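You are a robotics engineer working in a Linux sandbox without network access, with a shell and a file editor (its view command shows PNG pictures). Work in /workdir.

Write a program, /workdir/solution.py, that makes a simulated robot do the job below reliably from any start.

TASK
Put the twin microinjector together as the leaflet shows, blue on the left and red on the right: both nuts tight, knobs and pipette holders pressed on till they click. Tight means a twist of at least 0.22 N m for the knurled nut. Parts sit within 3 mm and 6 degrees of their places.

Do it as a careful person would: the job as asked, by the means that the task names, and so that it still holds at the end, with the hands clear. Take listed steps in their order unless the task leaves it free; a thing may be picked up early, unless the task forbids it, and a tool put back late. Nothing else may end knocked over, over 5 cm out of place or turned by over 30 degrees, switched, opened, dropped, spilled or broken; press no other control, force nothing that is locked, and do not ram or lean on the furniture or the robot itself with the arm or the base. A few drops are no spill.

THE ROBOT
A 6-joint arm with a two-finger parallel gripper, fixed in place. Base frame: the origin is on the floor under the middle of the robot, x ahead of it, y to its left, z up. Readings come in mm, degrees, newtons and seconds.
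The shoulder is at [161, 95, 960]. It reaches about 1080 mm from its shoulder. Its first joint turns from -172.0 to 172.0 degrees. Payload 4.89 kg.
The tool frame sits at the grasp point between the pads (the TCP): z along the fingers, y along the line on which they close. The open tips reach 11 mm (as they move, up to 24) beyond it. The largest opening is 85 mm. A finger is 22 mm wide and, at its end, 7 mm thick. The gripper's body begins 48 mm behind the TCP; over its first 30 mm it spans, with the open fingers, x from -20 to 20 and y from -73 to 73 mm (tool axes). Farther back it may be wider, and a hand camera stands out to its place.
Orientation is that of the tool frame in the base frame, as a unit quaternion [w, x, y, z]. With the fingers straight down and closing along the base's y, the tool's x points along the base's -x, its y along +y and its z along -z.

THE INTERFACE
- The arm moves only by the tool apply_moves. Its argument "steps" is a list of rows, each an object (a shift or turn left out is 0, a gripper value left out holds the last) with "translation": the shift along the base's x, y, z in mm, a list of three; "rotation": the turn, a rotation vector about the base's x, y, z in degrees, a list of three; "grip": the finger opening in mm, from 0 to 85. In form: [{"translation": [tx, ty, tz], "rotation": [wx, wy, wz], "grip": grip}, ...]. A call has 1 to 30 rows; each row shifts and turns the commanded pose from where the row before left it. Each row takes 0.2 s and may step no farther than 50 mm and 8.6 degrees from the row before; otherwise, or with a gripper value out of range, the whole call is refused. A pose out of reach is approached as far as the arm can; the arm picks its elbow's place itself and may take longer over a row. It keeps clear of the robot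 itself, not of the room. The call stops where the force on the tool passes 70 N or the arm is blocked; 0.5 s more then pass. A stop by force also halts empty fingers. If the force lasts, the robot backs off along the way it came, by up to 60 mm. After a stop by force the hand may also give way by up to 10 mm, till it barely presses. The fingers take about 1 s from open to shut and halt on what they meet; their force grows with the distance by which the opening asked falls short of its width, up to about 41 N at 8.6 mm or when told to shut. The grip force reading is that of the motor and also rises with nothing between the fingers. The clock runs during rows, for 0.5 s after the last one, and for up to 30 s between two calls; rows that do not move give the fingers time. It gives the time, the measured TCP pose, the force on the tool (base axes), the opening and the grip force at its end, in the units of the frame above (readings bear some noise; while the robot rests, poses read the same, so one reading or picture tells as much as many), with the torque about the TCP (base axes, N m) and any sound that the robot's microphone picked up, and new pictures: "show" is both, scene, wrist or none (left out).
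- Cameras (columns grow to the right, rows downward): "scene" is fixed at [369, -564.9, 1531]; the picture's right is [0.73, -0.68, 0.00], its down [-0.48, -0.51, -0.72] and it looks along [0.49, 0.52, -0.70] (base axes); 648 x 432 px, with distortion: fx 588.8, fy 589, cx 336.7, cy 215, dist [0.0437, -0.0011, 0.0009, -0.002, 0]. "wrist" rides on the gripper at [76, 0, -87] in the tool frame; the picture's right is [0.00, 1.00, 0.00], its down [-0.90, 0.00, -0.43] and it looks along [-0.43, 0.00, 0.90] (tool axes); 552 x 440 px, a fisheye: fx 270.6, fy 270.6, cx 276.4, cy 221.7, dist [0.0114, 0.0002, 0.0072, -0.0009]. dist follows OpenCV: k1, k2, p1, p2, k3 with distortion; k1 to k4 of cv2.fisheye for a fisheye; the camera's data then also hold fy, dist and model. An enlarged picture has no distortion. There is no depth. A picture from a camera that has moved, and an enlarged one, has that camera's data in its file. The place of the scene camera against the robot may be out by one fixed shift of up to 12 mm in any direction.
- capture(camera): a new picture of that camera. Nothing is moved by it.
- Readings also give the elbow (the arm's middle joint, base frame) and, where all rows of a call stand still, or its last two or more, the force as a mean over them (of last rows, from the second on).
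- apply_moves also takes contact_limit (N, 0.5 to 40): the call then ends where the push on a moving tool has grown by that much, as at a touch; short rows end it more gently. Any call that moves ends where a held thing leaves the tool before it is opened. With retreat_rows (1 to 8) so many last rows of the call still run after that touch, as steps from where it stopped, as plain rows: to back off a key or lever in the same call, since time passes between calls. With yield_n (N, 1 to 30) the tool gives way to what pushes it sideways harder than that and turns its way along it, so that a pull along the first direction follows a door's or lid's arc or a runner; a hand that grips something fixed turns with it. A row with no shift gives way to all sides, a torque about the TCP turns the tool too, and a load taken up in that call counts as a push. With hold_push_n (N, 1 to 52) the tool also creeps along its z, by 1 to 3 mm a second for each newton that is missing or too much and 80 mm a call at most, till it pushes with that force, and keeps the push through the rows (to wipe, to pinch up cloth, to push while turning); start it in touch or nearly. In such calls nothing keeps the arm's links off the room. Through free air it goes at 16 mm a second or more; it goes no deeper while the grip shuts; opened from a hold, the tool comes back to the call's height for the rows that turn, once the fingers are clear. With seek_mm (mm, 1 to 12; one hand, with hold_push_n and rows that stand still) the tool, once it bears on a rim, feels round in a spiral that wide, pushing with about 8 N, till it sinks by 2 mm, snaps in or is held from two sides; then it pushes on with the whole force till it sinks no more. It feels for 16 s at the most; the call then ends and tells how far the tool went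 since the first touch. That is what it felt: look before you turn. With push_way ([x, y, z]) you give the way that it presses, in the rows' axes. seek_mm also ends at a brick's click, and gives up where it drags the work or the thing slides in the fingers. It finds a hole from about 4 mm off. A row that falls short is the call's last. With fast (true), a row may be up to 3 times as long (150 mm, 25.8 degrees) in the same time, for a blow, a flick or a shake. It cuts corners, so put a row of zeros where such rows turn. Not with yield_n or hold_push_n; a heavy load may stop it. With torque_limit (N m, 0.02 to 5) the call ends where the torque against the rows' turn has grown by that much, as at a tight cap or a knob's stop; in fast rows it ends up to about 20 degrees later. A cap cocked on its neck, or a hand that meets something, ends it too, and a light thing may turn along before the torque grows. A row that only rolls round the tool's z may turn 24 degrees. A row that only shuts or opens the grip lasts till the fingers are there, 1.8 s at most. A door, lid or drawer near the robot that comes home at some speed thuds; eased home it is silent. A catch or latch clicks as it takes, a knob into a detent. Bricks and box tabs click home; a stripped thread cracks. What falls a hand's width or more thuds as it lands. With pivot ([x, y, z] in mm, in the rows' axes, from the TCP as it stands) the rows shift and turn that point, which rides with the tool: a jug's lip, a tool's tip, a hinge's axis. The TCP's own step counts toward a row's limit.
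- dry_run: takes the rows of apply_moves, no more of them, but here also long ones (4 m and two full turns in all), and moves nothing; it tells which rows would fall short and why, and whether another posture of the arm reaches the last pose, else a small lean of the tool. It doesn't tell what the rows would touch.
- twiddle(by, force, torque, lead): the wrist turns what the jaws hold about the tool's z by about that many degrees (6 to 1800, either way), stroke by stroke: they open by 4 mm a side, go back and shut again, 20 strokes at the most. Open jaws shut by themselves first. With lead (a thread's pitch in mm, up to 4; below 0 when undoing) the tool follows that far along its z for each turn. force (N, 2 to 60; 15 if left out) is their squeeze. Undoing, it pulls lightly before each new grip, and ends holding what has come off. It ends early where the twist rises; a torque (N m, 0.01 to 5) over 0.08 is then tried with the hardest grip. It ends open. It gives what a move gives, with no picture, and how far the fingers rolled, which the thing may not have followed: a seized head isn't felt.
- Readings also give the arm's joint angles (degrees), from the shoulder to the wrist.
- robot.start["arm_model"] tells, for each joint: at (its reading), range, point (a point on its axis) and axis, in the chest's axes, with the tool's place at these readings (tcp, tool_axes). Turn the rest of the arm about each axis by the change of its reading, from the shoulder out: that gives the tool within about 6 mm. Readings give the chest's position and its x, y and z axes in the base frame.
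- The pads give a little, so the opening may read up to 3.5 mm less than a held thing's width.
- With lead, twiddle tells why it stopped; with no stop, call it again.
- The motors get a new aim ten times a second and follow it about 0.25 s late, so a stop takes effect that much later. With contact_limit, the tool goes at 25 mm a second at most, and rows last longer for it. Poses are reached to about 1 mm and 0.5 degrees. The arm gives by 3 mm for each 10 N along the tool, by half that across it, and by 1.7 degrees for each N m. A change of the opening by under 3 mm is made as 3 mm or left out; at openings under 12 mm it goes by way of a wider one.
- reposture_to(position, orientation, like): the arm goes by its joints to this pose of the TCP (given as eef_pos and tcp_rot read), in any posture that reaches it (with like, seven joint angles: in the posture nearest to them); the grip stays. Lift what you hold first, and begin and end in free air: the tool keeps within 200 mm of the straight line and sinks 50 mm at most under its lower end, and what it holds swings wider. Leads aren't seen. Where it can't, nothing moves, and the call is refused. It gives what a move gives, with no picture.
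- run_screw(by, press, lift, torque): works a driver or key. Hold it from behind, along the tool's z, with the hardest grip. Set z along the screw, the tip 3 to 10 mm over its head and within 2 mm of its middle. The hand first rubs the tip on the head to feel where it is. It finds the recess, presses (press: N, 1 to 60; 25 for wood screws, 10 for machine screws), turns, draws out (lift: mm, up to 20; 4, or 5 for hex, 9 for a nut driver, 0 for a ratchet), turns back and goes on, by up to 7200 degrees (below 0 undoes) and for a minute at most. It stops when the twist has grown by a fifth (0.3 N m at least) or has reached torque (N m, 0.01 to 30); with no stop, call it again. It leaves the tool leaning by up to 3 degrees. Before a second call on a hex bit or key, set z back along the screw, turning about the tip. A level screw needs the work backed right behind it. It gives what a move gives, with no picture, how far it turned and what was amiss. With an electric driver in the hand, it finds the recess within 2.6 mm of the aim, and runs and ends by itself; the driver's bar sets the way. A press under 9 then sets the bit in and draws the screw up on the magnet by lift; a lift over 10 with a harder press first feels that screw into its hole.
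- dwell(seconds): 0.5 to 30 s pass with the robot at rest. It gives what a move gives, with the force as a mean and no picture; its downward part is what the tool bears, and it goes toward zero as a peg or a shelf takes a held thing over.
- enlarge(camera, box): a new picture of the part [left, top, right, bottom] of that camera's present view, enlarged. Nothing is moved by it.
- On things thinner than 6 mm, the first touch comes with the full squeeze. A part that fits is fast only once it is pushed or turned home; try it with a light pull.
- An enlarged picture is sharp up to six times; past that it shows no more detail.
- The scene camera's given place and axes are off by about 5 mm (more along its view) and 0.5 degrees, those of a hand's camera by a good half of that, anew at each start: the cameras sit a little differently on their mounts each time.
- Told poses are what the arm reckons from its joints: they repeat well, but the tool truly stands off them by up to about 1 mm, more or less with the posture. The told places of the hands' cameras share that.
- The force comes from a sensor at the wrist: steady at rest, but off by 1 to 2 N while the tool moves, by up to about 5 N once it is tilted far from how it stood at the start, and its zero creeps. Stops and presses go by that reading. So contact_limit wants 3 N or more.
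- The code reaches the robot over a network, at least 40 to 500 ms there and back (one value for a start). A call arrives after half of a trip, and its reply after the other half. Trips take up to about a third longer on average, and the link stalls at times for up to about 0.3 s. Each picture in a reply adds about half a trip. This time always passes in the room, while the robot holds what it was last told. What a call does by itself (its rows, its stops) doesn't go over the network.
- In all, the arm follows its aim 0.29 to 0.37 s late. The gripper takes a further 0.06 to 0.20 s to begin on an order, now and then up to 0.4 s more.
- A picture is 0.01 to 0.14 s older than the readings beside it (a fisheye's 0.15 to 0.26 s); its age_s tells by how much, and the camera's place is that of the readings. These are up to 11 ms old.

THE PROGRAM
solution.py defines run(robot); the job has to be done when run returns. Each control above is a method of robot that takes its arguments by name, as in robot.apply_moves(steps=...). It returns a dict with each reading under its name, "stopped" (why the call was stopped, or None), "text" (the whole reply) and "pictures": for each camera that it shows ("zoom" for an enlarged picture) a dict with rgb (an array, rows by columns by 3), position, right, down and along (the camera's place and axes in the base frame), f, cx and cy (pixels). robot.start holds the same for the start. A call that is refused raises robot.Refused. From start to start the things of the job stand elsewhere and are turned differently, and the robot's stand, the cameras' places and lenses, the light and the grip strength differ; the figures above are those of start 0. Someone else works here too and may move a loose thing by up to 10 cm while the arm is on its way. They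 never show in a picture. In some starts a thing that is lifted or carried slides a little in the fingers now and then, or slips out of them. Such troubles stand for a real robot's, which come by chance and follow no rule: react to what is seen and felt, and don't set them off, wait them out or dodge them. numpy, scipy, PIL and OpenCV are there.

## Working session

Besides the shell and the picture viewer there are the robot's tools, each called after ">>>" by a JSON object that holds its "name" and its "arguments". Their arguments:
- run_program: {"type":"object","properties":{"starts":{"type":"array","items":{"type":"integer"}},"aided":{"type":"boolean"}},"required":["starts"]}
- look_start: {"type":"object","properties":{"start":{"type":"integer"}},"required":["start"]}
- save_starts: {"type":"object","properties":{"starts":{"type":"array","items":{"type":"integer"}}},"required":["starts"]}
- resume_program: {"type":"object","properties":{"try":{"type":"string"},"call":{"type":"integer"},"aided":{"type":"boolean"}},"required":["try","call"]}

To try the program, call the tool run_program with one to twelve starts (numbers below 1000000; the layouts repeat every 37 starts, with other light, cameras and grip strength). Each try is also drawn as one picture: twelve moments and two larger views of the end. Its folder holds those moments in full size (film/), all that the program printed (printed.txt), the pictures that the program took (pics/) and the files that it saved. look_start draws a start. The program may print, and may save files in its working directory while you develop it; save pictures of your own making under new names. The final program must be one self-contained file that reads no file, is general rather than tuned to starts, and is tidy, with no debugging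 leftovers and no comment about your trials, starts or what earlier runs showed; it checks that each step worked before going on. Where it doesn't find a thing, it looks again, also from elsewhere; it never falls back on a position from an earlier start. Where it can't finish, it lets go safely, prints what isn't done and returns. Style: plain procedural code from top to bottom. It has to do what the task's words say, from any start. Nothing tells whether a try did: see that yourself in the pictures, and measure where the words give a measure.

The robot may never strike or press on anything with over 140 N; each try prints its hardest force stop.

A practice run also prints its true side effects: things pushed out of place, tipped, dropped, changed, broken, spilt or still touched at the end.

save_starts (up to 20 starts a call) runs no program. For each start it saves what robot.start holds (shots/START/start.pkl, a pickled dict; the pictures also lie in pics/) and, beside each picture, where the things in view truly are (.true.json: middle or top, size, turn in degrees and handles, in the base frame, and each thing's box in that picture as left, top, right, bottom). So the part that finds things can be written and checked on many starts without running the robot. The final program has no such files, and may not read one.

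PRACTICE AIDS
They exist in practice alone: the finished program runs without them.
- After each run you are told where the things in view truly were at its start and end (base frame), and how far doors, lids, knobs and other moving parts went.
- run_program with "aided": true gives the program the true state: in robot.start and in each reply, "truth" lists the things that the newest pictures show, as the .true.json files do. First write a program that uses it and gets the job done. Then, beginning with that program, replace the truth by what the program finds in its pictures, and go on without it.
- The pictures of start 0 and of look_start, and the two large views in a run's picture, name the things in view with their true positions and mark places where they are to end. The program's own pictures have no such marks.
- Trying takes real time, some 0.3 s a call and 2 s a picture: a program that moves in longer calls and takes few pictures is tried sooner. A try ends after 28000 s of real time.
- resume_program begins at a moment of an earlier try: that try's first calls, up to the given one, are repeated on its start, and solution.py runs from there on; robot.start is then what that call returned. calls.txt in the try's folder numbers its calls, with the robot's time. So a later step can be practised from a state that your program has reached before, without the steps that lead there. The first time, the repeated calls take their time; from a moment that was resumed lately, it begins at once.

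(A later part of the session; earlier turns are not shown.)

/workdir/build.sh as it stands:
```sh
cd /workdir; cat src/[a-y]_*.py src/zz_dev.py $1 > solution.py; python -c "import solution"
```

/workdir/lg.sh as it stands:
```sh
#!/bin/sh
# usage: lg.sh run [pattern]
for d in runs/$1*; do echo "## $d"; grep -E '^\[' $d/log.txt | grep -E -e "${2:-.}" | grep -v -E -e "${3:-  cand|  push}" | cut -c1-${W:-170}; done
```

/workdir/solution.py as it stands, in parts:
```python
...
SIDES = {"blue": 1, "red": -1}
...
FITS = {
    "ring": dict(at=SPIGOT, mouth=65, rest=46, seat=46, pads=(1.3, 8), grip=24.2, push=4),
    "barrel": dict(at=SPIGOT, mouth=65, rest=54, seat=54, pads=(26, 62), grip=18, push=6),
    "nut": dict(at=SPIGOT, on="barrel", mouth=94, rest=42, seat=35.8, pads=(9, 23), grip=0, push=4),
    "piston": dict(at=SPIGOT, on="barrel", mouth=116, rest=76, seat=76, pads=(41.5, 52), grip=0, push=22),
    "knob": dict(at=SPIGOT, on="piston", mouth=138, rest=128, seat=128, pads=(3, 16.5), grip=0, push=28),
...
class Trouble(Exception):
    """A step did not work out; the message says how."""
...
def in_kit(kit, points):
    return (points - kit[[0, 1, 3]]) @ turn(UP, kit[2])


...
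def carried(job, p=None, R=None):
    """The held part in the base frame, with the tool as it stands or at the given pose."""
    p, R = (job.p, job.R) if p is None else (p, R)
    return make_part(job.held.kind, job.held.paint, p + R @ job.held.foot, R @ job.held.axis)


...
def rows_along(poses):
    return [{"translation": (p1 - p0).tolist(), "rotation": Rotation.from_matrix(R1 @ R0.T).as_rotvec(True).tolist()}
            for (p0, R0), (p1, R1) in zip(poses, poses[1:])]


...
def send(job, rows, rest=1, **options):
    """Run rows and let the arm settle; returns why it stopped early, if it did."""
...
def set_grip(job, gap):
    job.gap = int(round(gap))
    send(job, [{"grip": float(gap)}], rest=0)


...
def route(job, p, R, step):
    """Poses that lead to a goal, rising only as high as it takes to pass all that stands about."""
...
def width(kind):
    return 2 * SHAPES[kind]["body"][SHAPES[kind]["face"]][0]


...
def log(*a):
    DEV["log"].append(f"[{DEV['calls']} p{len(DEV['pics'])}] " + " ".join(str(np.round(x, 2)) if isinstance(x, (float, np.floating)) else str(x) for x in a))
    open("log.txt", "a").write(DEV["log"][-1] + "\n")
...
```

>>> {"name": "run_program", "arguments": {"starts": [2,3,4,13,14,23], "aided": true}}

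```text
start 2: the program ran to its end; ended at 954 s after 418 calls; force stops 0; side effects: none; picture: runs/021_start2/film.png
truly, at the start (base frame, mm): seal ring middle [694.0, 103.0, 747.0], turned 178.0 degrees; injector barrel middle [781.0, 188.0, 774.0], turned -66.0 degrees; blue piston middle [857.0, 89.0, 774.0], turned 33.0 degrees; seal ring middle [873.0, -355.0, 747.0], turned -109.0 degrees; injector barrel middle [708.0, -323.0, 774.0], turned 142.0 degrees; red piston middle [613.0, -390.0, 774.0], turned -70.0 degrees; knurled nut middle [720.0, 291.0, 756.0], turned 57.0 degrees; blue knob middle [837.0, 192.0, 752.0], turned -171.0 degrees; blue pipette holder middle [785.0, 235.0, 793.0], turned -90.0 degrees; knurled nut middle [766.0, -249.0, 756.0], turned 127.0 degrees; red knob middle [733.0, -465.0, 751.0], turned 160.0 degrees; red pipette holder middle [755.0, -320.0, 793.0], turned -90.0 degrees
truly, at the end (base frame, mm): injector barrel middle [666.0, -32.0, 820.0], turned -111.0 degrees; blue piston middle [666.0, -32.0, 842.0], turned 33.0 degrees; injector barrel middle [666.0, -128.0, 820.0], turned 172.0 degrees; red piston middle [665.0, -128.0, 842.0], turned -39.0 degrees; knurled nut middle [666.0, -32.0, 784.0], turned 18.0 degrees; blue knob middle [666.0, -32.0, 872.0], turned 174.0 degrees; blue pipette holder middle [616.0, -4.0, 814.0], turned -105.0 degrees; knurled nut middle [666.0, -128.0, 784.0], turned 156.0 degrees; red knob middle [665.0, -128.0, 872.0], turned -140.0 degrees; red pipette holder middle [616.0, -156.0, 814.0], turned -60.0 degrees; injector base middle [650.0, -80.0, 771.0], turned -90.0 degrees; injector kit board middle [725.0, -80.0, 761.0], turned -90.0 degrees
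The injector is assembled.

start 3: the program ran to its end; ended at 1001 s after 500 calls; force stops 0; side effects: none; picture: runs/021_start3/film.png
truly, at the start (base frame, mm): seal ring middle [783.0, 354.0, 745.0], turned 42.0 degrees; injector barrel middle [929.0, 228.0, 774.0], turned -34.0 degrees; blue piston middle [917.0, 323.0, 774.0], turned -138.0 degrees; seal ring middle [651.0, -334.0, 747.0], turned -99.0 degrees; injector barrel middle [622.0, -160.0, 774.0], turned 18.0 degrees; red piston middle [834.0, -361.0, 774.0], turned 2.0 degrees; knurled nut middle [645.0, 287.0, 756.0], turned 93.0 degrees; blue knob middle [758.0, 238.0, 752.0], turned 78.0 degrees; blue pipette holder middle [835.0, 285.0, 793.0], turned -90.0 degrees; knurled nut middle [771.0, -198.0, 756.0], turned -26.0 degrees; red knob middle [859.0, -422.0, 749.0], turned 67.0 degrees; red pipette holder middle [805.0, -270.0, 793.0], turned -90.0 degrees
truly, at the end (base frame, mm): injector barrel middle [716.0, 17.0, 820.0], turned -49.0 degrees; blue piston middle [716.0, 17.0, 842.0], turned -153.0 degrees; injector barrel middle [716.0, -79.0, 820.0], turned 34.0 degrees; red piston middle [716.0, -79.0, 842.0], turned 33.0 degrees; knurled nut middle [716.0, 18.0, 784.0], turned 58.0 degrees; blue knob middle [716.0, 17.0, 872.0], turned 65.0 degrees; blue pipette holder middle [666.0, 46.0, 813.0], turned -105.0 degrees; knurled nut middle [716.0, -78.0, 784.0], turned -23.0 degrees; red knob middle [716.0, -79.0, 872.0], turned 103.0 degrees; red pipette holder middle [666.0, -106.0, 813.0], turned -75.0 degrees; injector base middle [700.0, -30.0, 771.0], turned -90.0 degrees; injector kit board middle [775.0, -30.0, 761.0], turned -90.0 degrees
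red knob: the knob is no longer where it was seen
The injector is assembled.

start 4: the program ran to its end; ended at 888 s after 413 calls; force stops 0; side effects: none; picture: runs/021_start4/film.png
truly, at the start (base frame, mm): seal ring middle [876.0, 84.0, 747.0], turned -54.0 degrees; injector barrel middle [786.0, 128.0, 774.0], turned 119.0 degrees; blue piston middle [970.0, -62.0, 774.0], turned -38.0 degrees; seal ring middle [870.0, -1.0, 747.0], turned -11.0 degrees; injector barrel middle [924.0, 69.0, 774.0], turned -88.0 degrees; red piston middle [689.0, -306.0, 774.0], turned 29.0 degrees; knurled nut middle [712.0, 356.0, 755.0], turned 118.0 degrees; blue knob middle [851.0, 192.0, 752.0], turned -84.0 degrees; blue pipette holder middle [885.0, 285.0, 793.0], turned -90.0 degrees; knurled nut middle [855.0, -147.0, 756.0], turned 143.0 degrees; red knob middle [836.0, -383.0, 752.0], turned 146.0 degrees; red pipette holder middle [855.0, -270.0, 793.0], turned -90.0 degrees; injector base middle [750.0, -30.0, 771.0], turned -90.0 degrees
truly, at the end (base frame, mm): injector barrel middle [766.0, 17.0, 820.0], turned 104.0 degrees; blue piston middle [766.0, 17.0, 842.0], turned -38.0 degrees; injector barrel middle [766.0, -78.0, 820.0], turned -88.0 degrees; red piston middle [766.0, -78.0, 842.0], turned 59.0 degrees; knurled nut middle [766.0, 18.0, 784.0], turned 75.0 degrees; blue knob middle [766.0, 17.0, 872.0], turned -114.0 degrees; blue pipette holder middle [716.0, 46.0, 813.0], turned -105.0 degrees; knurled nut middle [766.0, -78.0, 784.0], turned 152.0 degrees; red knob middle [766.0, -78.0, 872.0], turned 176.0 degrees; red pipette holder middle [716.0, -106.0, 813.0], turned -75.0 degrees; injector base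 middle [750.0, -30.0, 771.0], turned -90.0 degrees; injector kit board middle [825.0, -30.0, 761.0], turned -90.0 degrees
The injector is assembled.

start 13: the program ran to its end; ended at 991 s after 404 calls; force stops 0; side effects: none; picture: runs/021_start13/film.png
truly, at the start (base frame, mm): seal ring middle [834.0, 36.0, 747.0], turned 63.0 degrees; injector barrel middle [869.0, 167.0, 774.0], turned -88.0 degrees; blue piston middle [731.0, 148.0, 774.0], turned -78.0 degrees; seal ring middle [636.0, -265.0, 747.0], turned 70.0 degrees; injector barrel middle [631.0, -342.0, 774.0], turned 69.0 degrees; red piston middle [697.0, -219.0, 774.0], turned 115.0 degrees; knurled nut middle [732.0, 209.0, 756.0], turned -96.0 degrees; blue knob middle [813.0, 176.0, 752.0], turned -100.0 degrees; blue pipette holder middle [835.0, 285.0, 793.0], turned -90.0 degrees; knurled nut middle [800.0, -137.0, 756.0], turned -123.0 degrees; red knob middle [785.0, -413.0, 751.0], turned -145.0 degrees; red pipette holder middle [805.0, -270.0, 793.0], turned -90.0 degrees; injector base middle [700.0, -30.0, 771.0], turned -90.0 degrees; injector kit board middle [775.0, -30.0, 761.0], turned -90.0 degrees
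truly, at the end (base frame, mm): injector barrel middle [716.0, 18.0, 820.0], turned -103.0 degrees; blue piston middle [716.0, 17.0, 842.0], turned -93.0 degrees; injector barrel middle [716.0, -79.0, 820.0], turned 99.0 degrees; red piston middle [716.0, -79.0, 842.0], turned 130.0 degrees; knurled nut middle [716.0, 18.0, 784.0], turned -149.0 degrees; blue knob middle [716.0, 17.0, 872.0], turned -130.0 degrees; blue pipette holder middle [666.0, 46.0, 813.0], turned -105.0 degrees; knurled nut middle [716.0, -78.0, 784.0], turned -113.0 degrees; red knob middle [716.0, -79.0, 872.0], turned -98.0 degrees; red pipette holder middle [666.0, -106.0, 813.0], turned -75.0 degrees; injector base middle [700.0, -30.0, 771.0], turned -90.0 degrees; injector kit board middle [775.0, -30.0, 761.0], turned -90.0 degrees
The injector is assembled.

start 14: the program ran to its end; ended at 989 s after 435 calls; force stops 0; side effects: none; picture: runs/021_start14/film.png
truly, at the start (base frame, mm): seal ring middle [488.0, -452.0, 745.0], turned 152.0 degrees; injector barrel middle [946.0, -421.0, 774.0], turned 43.0 degrees; blue piston middle [743.0, -371.0, 774.0], turned 142.0 degrees; seal ring middle [409.0, -598.0, 747.0], turned -162.0 degrees; injector barrel middle [493.0, -808.0, 774.0], turned 145.0 degrees; red piston middle [723.0, -583.0, 774.0], turned 40.0 degrees; knurled nut middle [900.0, -181.0, 754.0], turned -172.0 degrees; blue knob middle [830.0, -369.0, 752.0], turned -148.0 degrees; blue pipette holder middle [933.0, -318.0, 793.0], turned -135.0 degrees; knurled nut middle [662.0, -566.0, 756.0], turned -19.0 degrees; red knob middle [457.0, -659.0, 752.0], turned 113.0 degrees; red pipette holder middle [520.0, -689.0, 793.0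], turned -135.0 degrees
truly, at the end (base frame, mm): injector barrel middle [660.0, -422.0, 820.0], turned 28.0 degrees; blue piston middle [660.0, -422.0, 842.0], turned 127.0 degrees; injector barrel middle [593.0, -491.0, 820.0], turned 160.0 degrees; red piston middle [592.0, -491.0, 842.0], turned 40.0 degrees; knurled nut middle [661.0, -423.0, 784.0], turned 146.0 degrees; blue knob middle [660.0, -422.0, 872.0], turned 168.0 degrees; blue pipette holder middle [645.0, -367.0, 813.0], turned -165.0 degrees; knurled nut middle [593.0, -491.0, 784.0], turned -42.0 degrees; red knob middle [592.0, -491.0, 872.0], turned 157.0 degrees; red pipette holder middle [537.0, -475.0, 813.0], turned -120.0 degrees; injector base middle [615.0, -445.0, 771.0], turned -135.0 degrees; injector kit board middle [668.0, -498.0, 761.0], turned -135.0 degrees
The injector is assembled.

start 23: the program ran to its end; ended at 980 s after 419 calls; force stops 0; side effects: none; picture: runs/021_start23/film.png
truly, at the start (base frame, mm): seal ring middle [793.0, 431.0, 747.0], turned 91.0 degrees; injector barrel middle [785.0, 380.0, 774.0], turned -17.0 degrees; blue piston middle [805.0, 69.0, 774.0], turned 20.0 degrees; seal ring middle [772.0, -316.0, 744.0], turned -52.0 degrees; injector barrel middle [678.0, -284.0, 774.0], turned 156.0 degrees; red piston middle [565.0, -221.0, 774.0], turned -152.0 degrees; knurled nut middle [617.0, 426.0, 756.0], turned -126.0 degrees; blue knob middle [677.0, 340.0, 752.0], turned 16.0 degrees; blue pipette holder middle [735.0, 385.0, 793.0], turned -90.0 degrees; knurled nut middle [658.0, -107.0, 756.0], turned -108.0 degrees; red knob middle [640.0, -205.0, 752.0], turned 28.0 degrees; red pipette holder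 middle [705.0, -170.0, 793.0], turned -90.0 degrees; injector base middle [600.0, 70.0, 771.0], turned -90.0 degrees; injector kit board middle [675.0, 70.0, 761.0], turned -90.0 degrees
truly, at the end (base frame, mm): injector barrel middle [616.0, 118.0, 820.0], turned -47.0 degrees; blue piston middle [615.0, 118.0, 842.0], turned 19.0 degrees; injector barrel middle [616.0, 22.0, 820.0], turned -174.0 degrees; red piston middle [617.0, 22.0, 842.0], turned -121.0 degrees; knurled nut middle [616.0, 118.0, 784.0], turned -169.0 degrees; blue knob middle [615.0, 118.0, 872.0], turned -13.0 degrees; blue pipette holder middle [566.0, 146.0, 813.0], turned -120.0 degrees; knurled nut middle [616.0, 22.0, 784.0], turned -103.0 degrees; red knob middle [617.0, 22.0, 872.0], turned 118.0 degrees; red pipette holder middle [566.0, -6.0, 813.0], turned -75.0 degrees; injector base middle [600.0, 70.0, 771.0], turned -90.0 degrees; injector kit board middle [675.0, 70.0, 761.0], turned -90.0 degrees
The injector is assembled.
```

```bash
cd /workdir && python st.py 021_; ./lg.sh 021_ "TROUBLE|SEEK|pressed|HEARD|STOP|aside|refound" "torque asked|snap" ; W=200 ./lg.sh 021_start2/ | tail -22;  W=200 ./lg.sh 021_start3 | grep -A22 "==== knob red" | head -40
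```

```text
runs/021_start23 [149 p55] held barrel 0.44 [-0.2  0.7 -5.5] 0.4 [616.82 119.63 875.57] true [616.0, 119.0, 876.0] 1
pre score   rin 0.70/0.73/0.75  bar 0.38/0.41/0.44  nut 0.53/0.61/0.66  pis 0.48/0.56/0.59  kno 0.00/0.59/0.63  hol 0.45/0.49/0.52
pre shift   rin 0.21/0.64/0.96  bar 0.06/0.50/1.17  nut 0.09/0.32/1.22  pis 0.05/0.35/0.90  kno 0.13/0.66/9.23  hol 0.17/0.36/0.89
gap         rin 24.80/25.20/25.60  bar 22.30/22.75/22.90  nut 41.10/42.00/42.50  pis 21.60/22.00/22.10  kno 40.80/41.20/41.30  hol 12.70/12.80/13.30
grip force  rin 3.10/5.10/6.70  bar 16.90/20.90/29.00  nut 39.30/42.85/49.90  pis 40.50/43.75/51.10  kno 40.20/42.35/48.60  hol 40.50/44.00/50.90
held score  rin 0.55/0.60/0.62  bar 0.40/0.42/0.45  nut 0.53/0.60/0.62  pis 0.44/0.49/0.52  kno 0.53/0.56/0.61  hol 0.40/0.45/0.53
held shift  rin 0.14/0.47/1.06  bar 0.14/0.37/5.55  nut 0.32/0.52/1.14  pis 0.24/0.58/1.01  kno 0.14/0.39/1.28  hol 0.10/0.35/0.71
base score  rin 0.73/0.75/0.76  bar 0.74/0.76/0.78  nut 0.74/0.76/0.77  pis 0.74/0.76/0.77  kno 0.74/0.75/0.77  hol 0.71/0.75/0.78
base shift  rin 0.15/0.27/0.66  bar 0.14/0.33/0.46  nut 0.08/0.23/0.46  pis 0.08/0.28/0.94  kno 0.04/0.23/0.37  hol 0.03/0.30/0.54
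aim tries   rin 1.00/2.00/6.00  bar 0.00/0.00/4.00  nut 0.00/1.50/8.00  pis 0.00/1.00/5.00  kno 0.00/1.00/3.00  hol 0.00/1.00/8.00
pushed z    rin -0.62/-0.29/1.14  bar -0.81/-0.22/0.23  nut -0.48/0.07/0.69  pis -0.58/-0.25/0.03  kno -0.99/-0.24/1.10  hol -0.91/-0.29/0.83
pushed xy   rin 0.10/0.38/0.80  bar 0.22/0.35/0.50  nut 0.15/0.42/0.75  pis 0.26/0.63/1.22  kno 0.37/0.60/1.08  hol 0.05/0.24/0.52
insp score  rin 0.48/0.49/0.51  bar 0.35/0.36/0.38  nut 0.46/0.48/0.51  pis 0.34/0.36/0.39  kno 0.58/0.61/0.67  hol 0.36/0.39/0.40
insp z      rin -0.30/0.18/0.81  bar -0.17/0.14/1.35  nut -0.11/0.34/0.81  pis -0.46/0.12/0.97  kno -0.23/0.24/1.93  hol -0.57/0.06/0.62
insp xy     rin 0.07/0.40/0.77  bar 0.04/0.41/1.20  nut 0.07/0.29/0.66  pis 0.02/0.71/1.02  kno 0.23/0.50/0.80  hol 0.03/0.28/0.65
insp tilt   rin 0.12/0.30/0.61  bar 0.07/0.13/0.25  nut 0.09/0.23/0.45  pis 0.26/0.57/1.17  kno 0.09/0.25/0.55  hol 0.05/0.27/0.53
play score  nut 0.33/0.35/0.37  pis 0.30/0.33/0.34  kno 0.31/0.37/0.40
play        nut 0.14/0.30/0.56  pis 0.05/0.25/0.51  kno 0.09/0.52/1.03
## runs/021_start13
## runs/021_start14
[90 p41] STOP apply_moves stopped in row 3: it sank and bears again, or is held from two sides; the commanded pose is now the measured one 
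[90 p41] SEEK [ -0.8    0.15 -19.66] [-0.72  0.55  5.97] stopped in row 3: it sank and bears again, or is held from two sides; the commanded pose is now the measured one 
[103 p44] STOP apply_moves stopped in row 1: the held thing left the tool; the commanded pose is now the measured one 
[342 p88] pressed [-0.15  0.12 -1.46] 1.93 True True
## runs/021_start2
## runs/021_start23
[99 p46] STOP apply_moves stopped in row 5: the held thing left the tool; the commanded pose is now the measured one 
## runs/021_start3
[333 p88] pressed [-0.57  0.14 -1.55] 1.36 True True
[341 p91] TROUBLE the knob is no longer where it was seen
[432 p121] pressed [-1.22 -0.39 -0.97] 0.98 True True
## runs/021_start4
[75 p36] STOP apply_moves stopped in row 1: the held thing left the tool; the commanded pose is now the measured one 
## runs/021_start2/calls.txt
## runs/021_start2/dev.pkl
## runs/021_start2/film
## runs/021_start2/film.png
## runs/021_start2/log.txt
## runs/021_start2/pics
## runs/021_start2/printed.txt
## runs/021_start2/solution.py
[338 p90] ==== knob red
[338 p90] plan knob 3.15 (8, 14, -10, 55)
[341 p91] pre knob 0.0 [ 2.34 -8.93  0.  ] [ 860.96 -430.86  749.  ] true [825.0, -470.0, 744.0] 0
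[341 p91] TROUBLE the knob is no longer where it was seen
[391 p115] ==== knob red
[391 p115] plan knob 0.74 (0, 0, -10, 55)
[394 p116] pre knob 0.55 [0.1  0.65 0.  ] [ 824.51 -470.14  743.96] true [825.0, -470.0, 744.0] 0
[397 p116] grip 40.9 40.8 [0.14 0.13 0.46] [-0.51  0.04  0.84] [-0.46  0.   26.44]
[400 p117] held knob 0.54 [-0.2  0.4 -0.1] -0.1 [715.24 -77.87 920.46] true [715.0, -78.0, 921.0] 0
[401 p118] base 0.75 [ 0.35 -0.13 -0.16  0.  ]
[402 p119] play piston 0.34 [-0.64 -0.22  0.  ] [0.02 0.01 0.17]
[407 p119] aim 3 None [-0.22  0.21 -0.21] 0.96
[409 p119] touch [ 0.08  0.41 -9.01] bottom -10.0 [0.   0.29 3.29] [0.0, 0.01, 0.01]
[416 p119] pushed [-1.06  0.19  1.1 ] [2.91 0.18 2.2 ] False True
[422 p121] inspect knob red 0.61 [-0.69 -0.14  0.98] 0.25 true [715.0, -79.0, 873.0] 0
[430 p121] HEARD snap
[432 p121] pressed [-1.22 -0.39 -0.97] 0.98 True True
[437 p123] inspect knob red 0.62 [-0.21 -0.14 -0.14] 0.32 true [716.0, -79.0, 872.0] 0
[437 p123] ==== holder blue
[437 p123] plan holder 0.93 (0, 0, -4, 27)
[440 p124] pre holder 0.48 [-0.36  0.26  0.  ] [834.91 284.51 792.96] true [835.0, 285.0, 793.0] 0
[443 p124] grip 12.8 40.5 [ 0.11 -0.22  0.03] [-0.01  0.89 -0.55] [-0.06 -0.   46.64]
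[446 p125] held holder 0.4 [ 0.  -0.1 -0. ] 0.6 [666.82  45.28 869.6 ] true [667.0, 45.0, 870.0] 0
[447 p126] base 0.73 [-0.02 -0.02  0.14  0.  ]
[453 p126] aim 4 None [-0.08  0.31 -0.06] 0.62
[455 p126] touch [ 0.03  0.41 -8.36] bottom -18.0 [ 0.49  0.85 -6.21] [0.05, 0.04, -0.01]
[461 p126] HEARD snapgrep: runs/021_start2/calls.txt/log.txt: Not a directory
grep: runs/021_start2/dev.pkl/log.txt: Not a directory
grep: runs/021_start2/film/log.txt: No such file or directory
grep: runs/021_start2/film.png/log.txt: Not a directory
grep: runs/021_start2/log.txt/log.txt: Not a directory
grep: runs/021_start2/pics/log.txt: No such file or directory
grep: runs/021_start2/printed.txt/log.txt: Not a directory
grep: runs/021_start2/solution.py/log.txt: Not a directory
```

View /workdir/runs/021_start2/film.png

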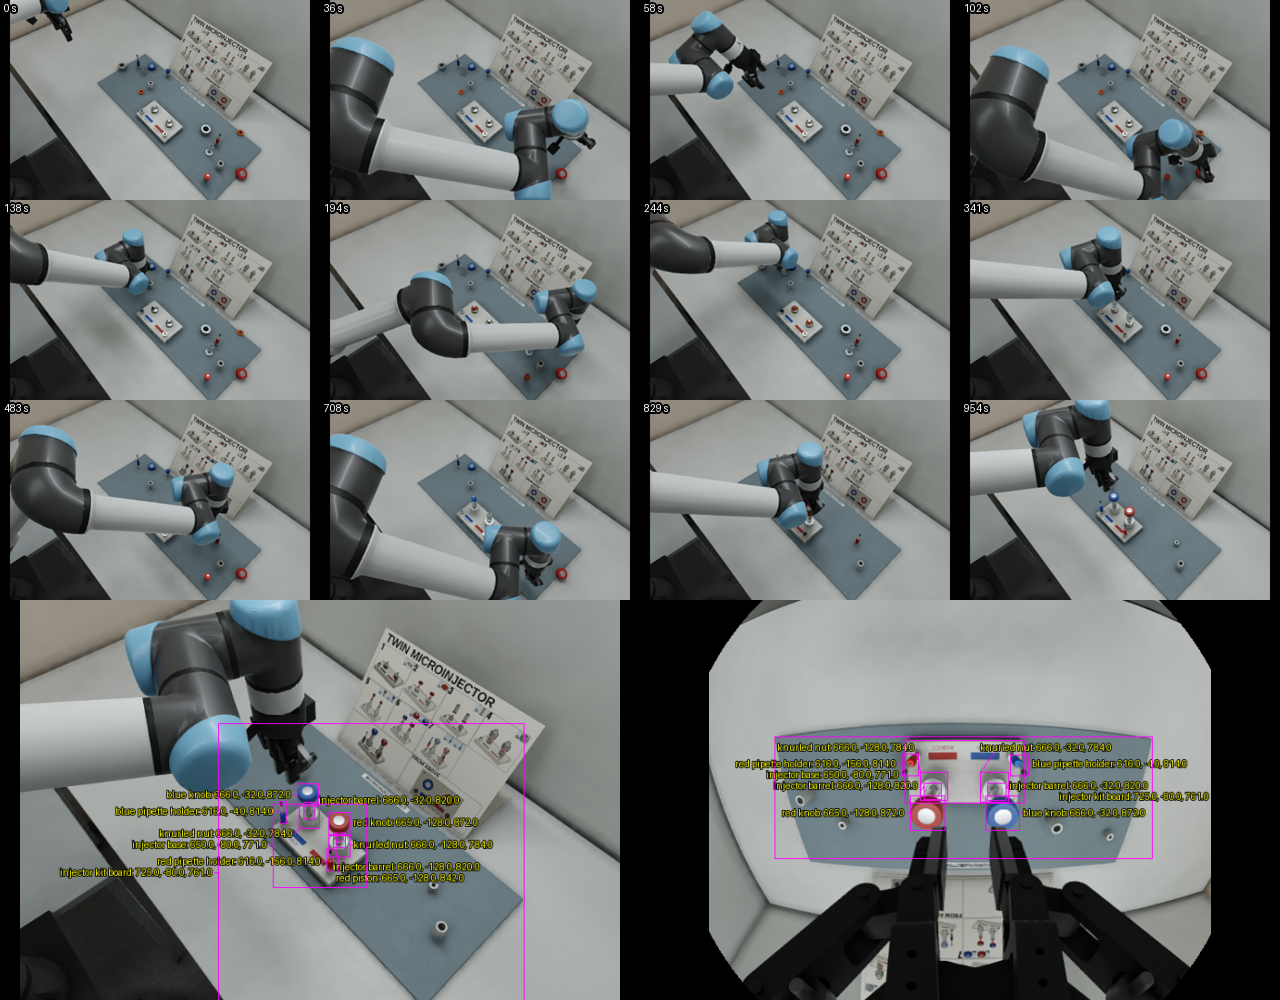

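```bash
cd /workdir && grep -A40 "==== holder blue" runs/021_start2/log.txt | cut -c1-150; grep -B3 -A8 "left the tool" runs/021_start23/log.txt runs/021_start4/log.txt runs/021_start14/log.txt -h | cut -c1-140
```

```text
[364 p92] ==== holder blue
[364 p92] plan holder 0.87 (0, 0, -7, 27)
[367 p93] pre holder 0.51 [ 0.32 -0.06  0.  ] [785.   235.09 793.09] true [785.0, 235.0, 793.0] 0
[370 p93] grip 12.8 50.9 [-0.03 -0.12  1.18] [-0.2  -0.29 -0.58] [-0.06  0.   46.61]
[373 p94] held holder 0.45 [0.1 0.3 0.1] 0.0 [615.33  -3.83 869.09] true [615.0, -4.0, 869.0] 0
[374 p95] base 0.76 [0.33 0.15 0.13 0.  ]
[377 p95] aim 1 None [ 0.05 -0.03 -0.3 ] 0.06
[379 p95] touch [ 0.25  0.07 -8.3 ] bottom -18.0 [ 0.85 -0.06 -3.83] [-0.03, -0.06, 0.0]
[380 p95]   push 15.9 [-1.57  0.28  3.22] False
[381 p95]   push 13.0 [-2.22  0.39  4.62] False
[382 p95]   push 11.4 [-4.03  0.85 10.97] False
[383 p95] HEARD snap
[383 p95]   push 7.4 [-1.15  1.02 11.42] True
[385 p95] pushed [ 0.05 -0.02  0.39] [ 1.71 -2.02  2.47] True True
[391 p97] inspect holder blue 0.4 [ 0.06 -0.54  0.52] 0.21 true [616.0, -4.0, 814.0] 0
[391 p97] ==== holder red
[391 p97] plan holder 0.92 (0, 0, -5, 27)
[394 p98] pre holder 0.51 [ 0.31 -0.15  0.  ] [ 755.04 -319.89  793.09] true [755.0, -320.0, 793.0] 0
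[397 p98] grip 13.2 50.6 [-0.46  0.18  1.35] [0.16 0.49 0.12] [-0.15 -0.   47.31]
[400 p99] held holder 0.45 [-0.1  0.2 -0. ] -0.1 [ 615.32 -155.36  869.12] true [616.0, -155.0, 869.0] 0
[401 p100] base 0.75 [-0.2  -0.11 -0.01  0.  ]
[404 p100] aim 1 None [ 0.05  0.07 -0.37] 0.34
[406 p100] touch [ 0.25 -0.22 -8.37] bottom -18.0 [-0.54 -0.35 -4.05] [-0.07, 0.03, 0.01]
[407 p100]   push 16.93 [-2.13  0.58  3.1 ] False
[408 p100]   push 13.43 [-1.89  0.67  4.72] False
[409 p100]   push 11.93 [-2.82  1.58 11.3 ] False
[410 p100] HEARD snap
[410 p100]   push 7.83 [-3.28  1.08 12.82] True
[411 p100] pushed [-0.16 -0.12  0.83] [-0.88  0.13  0.45] True True
[417 p102] inspect holder red 0.39 [-0.5  -0.42  0.31] 0.53 true [616.0, -156.0, 814.0] 0
[418 p102] real 1277.99 cpu 47.02 sim 954.2
[92 p45] held ring 0.6 [-0.   1.   0.1] 0.2 [615.56 119.05 841.59] true [616.0, 118.0, 842.0] 0
[93 p46] base 0.75 [0.46 0.47 0.01 0.  ]
[98 p46] aim 3 None [ 0.13 -0.28  0.03] 0.66
[99 p46] STOP apply_moves stopped in row 5: the held thing left the tool; the commanded pose is now the measured one 
[99 p46] touch [-0.27 -0.28 -5.77] bottom -19.0 [-0.16  0.03 -0.01] [-0.01, -0.01, 0.01]
[100 p46]   push 18.83 [ 0.1  -0.06  0.01] False
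[101 p46]   push 16.93 [-0.04 -0.07  0.09] False
[102 p46]   push 15.53 [-0.11 -0.14 -0.11] False
[103 p46]   push 14.33 [ 0.02  0.24 -0.33] False
[104 p46]   push 12.53 [ 0.16  0.25 -0.21] False
[105 p46]   push 10.33 [-0.12  0.06  0.07] False
[106 p46]   push 9.33 [ 0.19 -0.04  0.15] False
--
[69 p35] ==== ring blue
[69 p35] plan ring 3.71 (0, 0, -4, 41)
[72 p36] pre ring 0.73 [0.37 0.59 0.  ] [876.5   83.65 747.18] true [876.0, 84.0, 747.0] 0
[75 p36] STOP apply_moves stopped in row 1: the held thing left the tool; the commanded pose is now the measured one 
[75 p36] grip 25.6 6.7 [-0.04 -0.38 -0.04] [0.   0.25 0.69] [ 0.06 -0.   26.12]
[78 p37] held ring 0.56 [-0.2 -0.2 -0.1] -0.2 [766.1   16.66 842.37] true [766.0, 17.0, 842.0] 0
[79 p38] base 0.73 [0.18 0.08 0.04 0.  ]
[83 p38] aim 2 None [-0.04  0.16 -0.01] 0.6
[85 p38] touch [ -0.48  -0.14 -19.11] bottom -19.0 [-0.53  0.08  2.04] [0.01, -0.05, 0.01]
[86 p38]   push 6.89 [-0.66  0.1   3.18] False
[87 p38]   push 6.79 [-1.91  0.26  7.5 ] False
[88 p38] pushed [-0.48 -0.14 -0.11] [-0.11  0.05  1.36] False True
--
[97 p43] ==== ring red
[97 p43] plan ring 3.6 (0, 0, -11, 41)
[100 p44] pre ring 0.75 [-0.25 -0.02  0.  ] [ 408.54 -597.64  746.99] true [409.0, -598.0, 747.0] 0
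[103 p44] STOP apply_moves stopped in row 1: the held thing left the tool; the commanded pose is now the measured one 
[103 p44] grip 25.2 5.9 [0.06 0.37 0.41] [0.06 0.34 0.07] [-0.19 -0.   25.51]
[106 p45] held ring 0.61 [-0.5 -0.1 -0.1] 0.1 [ 592.31 -490.71  841.75] true [592.0, -491.0, 842.0] 0
[107 p46] base 0.76 [0.36 0.01 0.01 0.  ]
[113 p46] aim 4 None [ 0.09 -0.34 -0.35] 0.36
[115 p46] touch [  0.34  -0.42 -19.05] bottom -19.0 [-0.05 -0.03  2.58] [-0.04, -0.02, 0.02]
[116 p46]   push 6.85 [-0.55  0.32  5.17] False
[118 p46] pushed [ 0.39 -0.54 -0.15] [ 0.   -0.6   0.96] False True
[124 p48] inspect ring red 0.5 [ 0.16 -0.28  0.81] 0.27 true [593.0, -491.0, 785.0] 0
```

```bash
cd /workdir && grep -B6 -A14 "thud" runs/017_start1/log.txt | grep -v "  cand\|  push" | cut -c1-170 | head -50; grep -l thud runs/*/log.txt
```

```text
[336 p109] pushed [ 0.61 -1.17 -0.63] [ 3.89 -1.71  2.  ] False True
[342 p111] inspect piston blue 0.36 [-0.06 -0.27 -0.01] 0.34 true [765.0, -32.0, 842.0] 0
[342 p111] ==== piston red
[342 p111] plan piston 8.68 (16, 16, -16, 36)
[345 p112] pre piston 0.54 [ 0.57 -0.06  0.  ] [ 954.02 -375.68  773.99] true [954.0, -376.0, 774.0] 0
[348 p112] grip 22.1 37.9 [0.23 0.45 1.61] [-0.1  -0.1  -0.19] [12.39  0.   65.6 ]
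[350 p112] HEARD thud
[350 p112] STOP apply_moves stopped in row 11: the held thing left the tool; the commanded pose is now the measured one 
[350 p112] TROUBLE the move was cut short: stopped in row 11: the held thing left the tool; the commanded pose is now the measured one
[354 p114] inspect piston red 0.0 [ 1.96 -0.11 36.18] 3.27 true [816.0, -196.0, 774.0] 0
[360 p117] inspect piston red 0.0 [ 0.56 -0.41 -0.09] 1.43 true [816.0, -196.0, 774.0] 0
[361 p118] base 0.32 [ 0.27 -0.05 -0.19  0.  ]
[369 p122] TROUBLE the labels of the base did not show
[369 p122] ==== piston red
[373 p124] inspect piston red 0.0 [-0.94 -0.18 32.22] 0.14 true [816.0, -196.0, 774.0] 0
[379 p127] inspect piston red 0.0 [ 0.25 -0.4  -0.2 ] 1.39 true [816.0, -196.0, 774.0] 0
[380 p128] base 0.31 [ 0.39 -0.24 -0.23  0.  ]
[388 p132] TROUBLE the labels of the base did not show
[388 p132] ==== piston red
[392 p134] inspect piston red 0.0 [-0.15 -0.61 37.61] 1.79 true [816.0, -196.0, 774.0] 0
[398 p137] inspect piston red 0.0 [-0.04 -0.19 -0.27] 0.63 true [816.0, -196.0, 774.0] 0
runs/017_start1/log.txt
```

```bash
cd /workdir && cat > ex9.py <<'E'


# ---- practice harness: let parts fall during the carry, to exercise the recovery code
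_travel, _install = travel, install
HARNESS = dict(step=None, plan=None)
DROP_KINDS = list(FITS)
def install(job, kind, side):
    if HARNESS["plan"] is None:
        HARNESS["rng"] = np.random.default_rng(int(abs(job.mount[0]) * 1e6))
        HARNESS["plan"] = {(k, list(SIDES)[HARNESS["rng"].integers(2)]) for k in DROP_KINDS}
    HARNESS["step"] = kind, side
    _install(job, kind, side)
def travel(job, p, R):
    if job.held and HARNESS["step"] in HARNESS["plan"]:
        HARNESS["plan"].remove(HARNESS["step"])
        rows = rows_along(route(job, p, R, 30))
        k = int(HARNESS["rng"].integers(2, len(rows)))
        rows = rows[:k + 1]
        rows[k - 2]["grip"] = float(width(job.held.kind) + 10)
        send(job, rows, rest=2)
        log("DROP", job.held.kind, in_kit(job.kit, carried(job).foot))
        set_grip(job, FITS[job.held.kind]["grip"])
        raise Trouble("the held thing left the tool")
    _travel(job, p, R)
E
sh build.sh ex9.py
```

```text
(no output)
```

>>> {"name": "run_program", "arguments": {"starts": [0,7,10,16,20,21], "aided": true}}

```text
start 0: the program ran to its end; ended at 1976 s after 915 calls; force stops 0; side effects: none; picture: runs/022_start0/film.png
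truly, at the start (base frame, mm): seal ring middle [749.0, 277.0, 747.0], turned 5.0 degrees; injector barrel middle [811.0, 99.0, 774.0], turned 71.0 degrees; blue piston middle [936.0, 335.0, 774.0], turned -32.0 degrees; seal ring middle [921.0, -80.0, 747.0], turned 125.0 degrees; injector barrel middle [997.0, 67.0, 774.0], turned 151.0 degrees; red piston middle [793.0, -337.0, 774.0], turned -111.0 degrees; knurled nut middle [780.0, 185.0, 756.0], turned -101.0 degrees; blue knob middle [971.0, 138.0, 752.0], turned -125.0 degrees; blue pipette holder middle [935.0, 285.0, 793.0], turned -90.0 degrees; knurled nut middle [895.0, -195.0, 756.0], turned -90.0 degrees; red knob middle [959.0, -331.0, 752.0], turned -43.0 degrees; red pipette holder middle [905.0, -270.0, 793.0], turned -90.0 degrees
truly, at the end (base frame, mm): injector barrel middle [816.0, 18.0, 820.0], turned 72.0 degrees; blue piston middle [816.0, 19.0, 842.0], turned -57.0 degrees; injector barrel middle [816.0, -77.0, 820.0], turned 91.0 degrees; red piston middle [816.0, -77.0, 842.0], turned -81.0 degrees; knurled nut middle [816.0, 18.0, 784.0], turned -109.0 degrees; blue knob middle [770.0, 149.0, 752.0], turned -53.0 degrees; blue pipette holder middle [935.0, 285.0, 793.0], turned -90.0 degrees; knurled nut middle [816.0, -78.0, 784.0], turned -77.0 degrees; red knob middle [959.0, -331.0, 752.0], turned -43.0 degrees; red pipette holder middle [905.0, -270.0, 793.0], turned -90.0 degrees; injector base middle [800.0, -30.0, 771.0], turned -90.0 degrees; injector kit board middle [875.0, -30.0, 761.0], turned -90.0 degrees
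blue ring: the held thing left the tool
red barrel: the held thing left the tool
red barrel: the barrel is not in its place
blue nut: the move was cut short: stopped in row 9: the held thing left the tool; the commanded pose is now the measured one
blue nut: the nut is no longer where it was seen
red nut: the held thing left the tool
blue piston: the held thing left the tool
blue piston: the piston is not in its place
blue knob: the held thing left the tool
blue knob: the knob is not in its place
blue knob: the knob is no longer where it was seen
blue knob: the knob does not find its way in
blue knob: the knob does not find its way in
blue knob: the knob sits badly in the fingers
blue knob: the knob does not find its way in
blue knob: the knob does not find its way in
Giving up: the blue knob cannot be fitted
Not done: blue knob, red knob, blue holder, red holder

start 7: the program ran to its end; ended at 1686 s after 879 calls; force stops 0; side effects: none; picture: runs/022_start7/film.png
truly, at the start (base frame, mm): seal ring middle [869.0, 22.0, 747.0], turned 92.0 degrees; injector barrel middle [776.0, 252.0, 774.0], turned -23.0 degrees; blue piston middle [963.0, 272.0, 774.0], turned -136.0 degrees; seal ring middle [933.0, -37.0, 747.0], turned -148.0 degrees; injector barrel middle [859.0, 96.0, 774.0], turned -46.0 degrees; red piston middle [935.0, -180.0, 774.0], turned 55.0 degrees; knurled nut middle [760.0, 359.0, 754.0], turned -114.0 degrees; blue knob middle [843.0, 198.0, 752.0], turned 77.0 degrees; blue pipette holder middle [885.0, 285.0, 793.0], turned -90.0 degrees; knurled nut middle [806.0, -166.0, 756.0], turned -175.0 degrees; red knob middle [815.0, -420.0, 749.0], turned -24.0 degrees; red pipette holder middle [855.0, -270.0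, 793.0], turned -90.0 degrees; label feeder middle [80.0, 456.0, 772.0], turned 0.0 degrees
truly, at the end (base frame, mm): injector barrel middle [766.0, 17.0, 820.0], turned -105.0 degrees; blue piston middle [766.0, 18.0, 842.0], turned -56.0 degrees; injector barrel middle [766.0, -78.0, 820.0], turned -37.0 degrees; red piston middle [766.0, -78.0, 842.0], turned 70.0 degrees; knurled nut middle [766.0, 18.0, 784.0], turned -147.0 degrees; blue knob middle [766.0, 18.0, 872.0], turned 60.0 degrees; blue pipette holder middle [716.0, 46.0, 813.0], turned -107.0 degrees; knurled nut middle [766.0, -78.0, 784.0], turned -150.0 degrees; red knob middle [766.0, -78.0, 872.0], turned 9.0 degrees; red pipette holder middle [716.0, -106.0, 813.0], turned -75.0 degrees; injector base middle [750.0, -30.0, 771.0], turned -90.0 degrees; injector kit board middle [825.0, -30.0, 761.0], turned -90.0 degrees
red ring: the held thing left the tool
blue barrel: the held thing left the tool
blue nut: the held thing left the tool
blue piston: the held thing left the tool
blue knob: the held thing left the tool
blue holder: the held thing left the tool
The injector is assembled.

start 10: the program ran to its end; ended at 3446 s after 1160 calls; force stops 0; side effects: none; picture: runs/022_start10/film.png
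truly, at the start (base frame, mm): seal ring middle [713.0, 358.0, 744.0], turned -180.0 degrees; injector barrel middle [667.0, 178.0, 774.0], turned 81.0 degrees; blue piston middle [867.0, -23.0, 774.0], turned 15.0 degrees; seal ring middle [639.0, -229.0, 747.0], turned 101.0 degrees; injector barrel middle [880.0, -381.0, 774.0], turned -66.0 degrees; red piston middle [700.0, -263.0, 774.0], turned -117.0 degrees; knurled nut middle [652.0, 316.0, 756.0], turned 136.0 degrees; blue knob middle [841.0, 223.0, 752.0], turned -170.0 degrees; blue pipette holder middle [835.0, 285.0, 793.0], turned -90.0 degrees; knurled nut middle [817.0, -217.0, 756.0], turned -40.0 degrees; red knob middle [848.0, -317.0, 752.0], turned 6.0 degrees; red pipette holder middle [805.0, -270.0, 793.0], turned -90.0 degrees; injector base middle [700.0, -30.0, 771.0], turned -90.0 degrees; injector kit board middle [775.0, -30.0, 761.0], turned -90.0 degrees
truly, at the end (base frame, mm): seal ring middle [716.0, 18.0, 785.0], turned 35.0 degrees; injector barrel middle [716.0, 18.0, 820.0], turned -120.0 degrees; blue piston middle [716.0, 19.0, 842.0], turned 15.0 degrees; injector barrel middle [716.0, -78.0, 820.0], turned -43.0 degrees; red piston middle [716.0, -77.0, 842.0], turned -94.0 degrees; knurled nut middle [716.0, 18.0, 784.0], turned -147.0 degrees; blue knob middle [716.0, 19.0, 872.0], turned 145.0 degrees; blue pipette holder middle [666.0, 46.0, 813.0], turned -117.0 degrees; knurled nut middle [716.0, -78.0, 784.0], turned 11.0 degrees; red knob middle [716.0, -77.0, 872.0], turned 46.0 degrees; red pipette holder middle [666.0, -106.0, 813.0], turned -75.0 degrees; injector base middle [700.0, -30.0, 771.0], turned -90.0 degrees; injector kit board middle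 [775.0, -30.0, 761.0], turned -90.0 degrees
blue ring: the held thing left the tool
red ring: the ring did not come up with the fingers
red ring: the ring did not come up with the fingers
red barrel: the held thing left the tool
blue nut: the held thing left the tool
blue nut: the nut is not home
blue nut: the nut is not in its place
blue nut: the nut is no longer where it was seen
blue nut: the nut is no longer where it was seen
red piston: the held thing left the tool
red knob: the held thing left the tool
blue holder: the held thing left the tool
The injector is assembled.

start 16: the program ran to its end; ended at 1820 s after 865 calls; force stops 0; side effects: none; picture: runs/022_start16/film.png
truly, at the start (base frame, mm): seal ring middle [721.0, 161.0, 747.0], turned 44.0 degrees; injector barrel middle [1008.0, 13.0, 774.0], turned 72.0 degrees; blue piston middle [916.0, -128.0, 774.0], turned -104.0 degrees; seal ring middle [912.0, -16.0, 747.0], turned -108.0 degrees; injector barrel middle [851.0, 60.0, 774.0], turned 148.0 degrees; red piston middle [806.0, -423.0, 774.0], turned 151.0 degrees; knurled nut middle [817.0, 314.0, 753.0], turned 4.0 degrees; blue knob middle [953.0, 149.0, 752.0], turned -154.0 degrees; blue pipette holder middle [935.0, 235.0, 793.0], turned -90.0 degrees; knurled nut middle [912.0, -227.0, 756.0], turned -4.0 degrees; red knob middle [907.0, -470.0, 749.0], turned 138.0 degrees; red pipette holder middle [905.0, -320.0, 793.0], turned -90.0 degrees; injector base middle [800.0, -80.0, 771.0], turned -90.0 degrees; injector kit board middle [875.0, -80.0, 761.0], turned -90.0 degrees
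truly, at the end (base frame, mm): injector barrel middle [816.0, -128.0, 820.0], turned 80.0 degrees; blue piston middle [816.0, -32.0, 842.0], turned -104.0 degrees; injector barrel middle [816.0, -33.0, 820.0], turned 148.0 degrees; red piston middle [816.0, -128.0, 842.0], turned 177.0 degrees; knurled nut middle [816.0, -32.0, 784.0], turned -23.0 degrees; blue knob middle [816.0, -32.0, 872.0], turned -168.0 degrees; blue pipette holder middle [766.0, -4.0, 813.0], turned -105.0 degrees; knurled nut middle [816.0, -128.0, 784.0], turned 5.0 degrees; red knob middle [816.0, -128.0, 872.0], turned 133.0 degrees; red pipette holder middle [765.0, -156.0, 813.0], turned 135.0 degrees; injector base middle [800.0, -80.0, 771.0], turned -90.0 degrees; injector kit board middle [875.0, -80.0, 761.0], turned -90.0 degrees
red ring: the held thing left the tool
red ring: the ring is not in its place
red barrel: the held thing left the tool
blue nut: the held thing left the tool
red piston: the held thing left the tool
red knob: the held thing left the tool
red holder: the held thing left the tool
The injector is assembled.

start 20: the program ran to its end; ended at 1661 s after 823 calls; force stops 0; side effects: none; picture: runs/022_start20/film.png
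truly, at the start (base frame, mm): seal ring middle [659.0, -65.0, 743.0], turned 162.0 degrees; injector barrel middle [943.0, 66.0, 774.0], turned 160.0 degrees; blue piston middle [903.0, -128.0, 774.0], turned 110.0 degrees; seal ring middle [866.0, -474.0, 739.0], turned -76.0 degrees; injector barrel middle [894.0, -12.0, 774.0], turned 168.0 degrees; red piston middle [888.0, -73.0, 774.0], turned -101.0 degrees; knurled nut middle [768.0, 175.0, 756.0], turned 51.0 degrees; blue knob middle [899.0, 133.0, 752.0], turned 26.0 degrees; blue pipette holder middle [885.0, 235.0, 793.0], turned -90.0 degrees; knurled nut middle [855.0, -188.0, 756.0], turned -77.0 degrees; red knob middle [853.0, -398.0, 752.0], turned -30.0 degrees; red pipette holder middle [855.0, -320.0, 793.0], turned -90.0 degrees
truly, at the end (base frame, mm): injector barrel middle [766.0, -32.0, 820.0], turned 161.0 degrees; blue piston middle [765.0, -33.0, 842.0], turned 121.0 degrees; injector barrel middle [766.0, -128.0, 820.0], turned 158.0 degrees; red piston middle [766.0, -128.0, 842.0], turned -102.0 degrees; knurled nut middle [766.0, -32.0, 784.0], turned -2.0 degrees; blue knob middle [765.0, -33.0, 872.0], turned 11.0 degrees; blue pipette holder middle [716.0, -4.0, 813.0], turned -105.0 degrees; knurled nut middle [766.0, -128.0, 784.0], turned -71.0 degrees; red knob middle [766.0, -128.0, 872.0], turned -39.0 degrees; red pipette holder middle [716.0, -156.0, 813.0], turned -76.0 degrees; injector base middle [750.0, -80.0, 771.0], turned -90.0 degrees; injector kit board middle [825.0, -80.0, 761.0], turned -90.0 degrees
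red ring: the held thing left the tool
red ring: the ring is not in its place
red barrel: the held thing left the tool
blue nut: the held thing left the tool
red nut: the nut does not find its way in
blue piston: the held thing left the tool
red knob: the held thing left the tool
red holder: the held thing left the tool
The injector is assembled.

start 21: the program ran to its end; ended at 1754 s after 847 calls; force stops 0; side effects: none; picture: runs/022_start21/film.png
truly, at the start (base frame, mm): seal ring middle [830.0, 141.0, 747.0], turned -64.0 degrees; injector barrel middle [959.0, 223.0, 774.0], turned 36.0 degrees; blue piston middle [875.0, 2.0, 774.0], turned 52.0 degrees; seal ring middle [947.0, -237.0, 747.0], turned 120.0 degrees; injector barrel middle [903.0, -328.0, 774.0], turned 102.0 degrees; red piston middle [720.0, -384.0, 774.0], turned 127.0 degrees; knurled nut middle [709.0, 274.0, 756.0], turned 176.0 degrees; blue knob middle [758.0, 202.0, 752.0], turned -45.0 degrees; blue pipette holder middle [885.0, 235.0, 793.0], turned -90.0 degrees; knurled nut middle [851.0, -151.0, 756.0], turned 39.0 degrees; red knob middle [822.0, -406.0, 752.0], turned -10.0 degrees; red pipette holder middle [855.0, -320.0, 793.0], turned -90.0 degrees; injector base middle [750.0, -80.0, 771.0], turned -90.0 degrees; injector kit board middle [825.0, -80.0, 761.0], turned -90.0 degrees
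truly, at the end (base frame, mm): injector barrel middle [766.0, -32.0, 820.0], turned 21.0 degrees; blue piston middle [766.0, -32.0, 842.0], turned 52.0 degrees; injector barrel middle [766.0, -128.0, 820.0], turned 116.0 degrees; red piston middle [766.0, -128.0, 842.0], turned 146.0 degrees; knurled nut middle [766.0, -32.0, 784.0], turned 157.0 degrees; blue knob middle [766.0, -32.0, 872.0], turned -59.0 degrees; blue pipette holder middle [716.0, -4.0, 813.0], turned -105.0 degrees; knurled nut middle [766.0, -128.0, 784.0], turned 6.0 degrees; red knob middle [766.0, -128.0, 872.0], turned 16.0 degrees; red pipette holder middle [716.0, -156.0, 814.0], turned -135.0 degrees; injector base middle [750.0, -80.0, 771.0], turned -90.0 degrees; injector kit board middle [825.0, -80.0, 761.0], turned -90.0 degrees
blue ring: the held thing left the tool
red barrel: the held thing left the tool
red nut: the held thing left the tool
red piston: the held thing left the tool
red piston: the piston is not in its place
blue knob: the held thing left the tool
red holder: the held thing left the tool
The injector is assembled.
```

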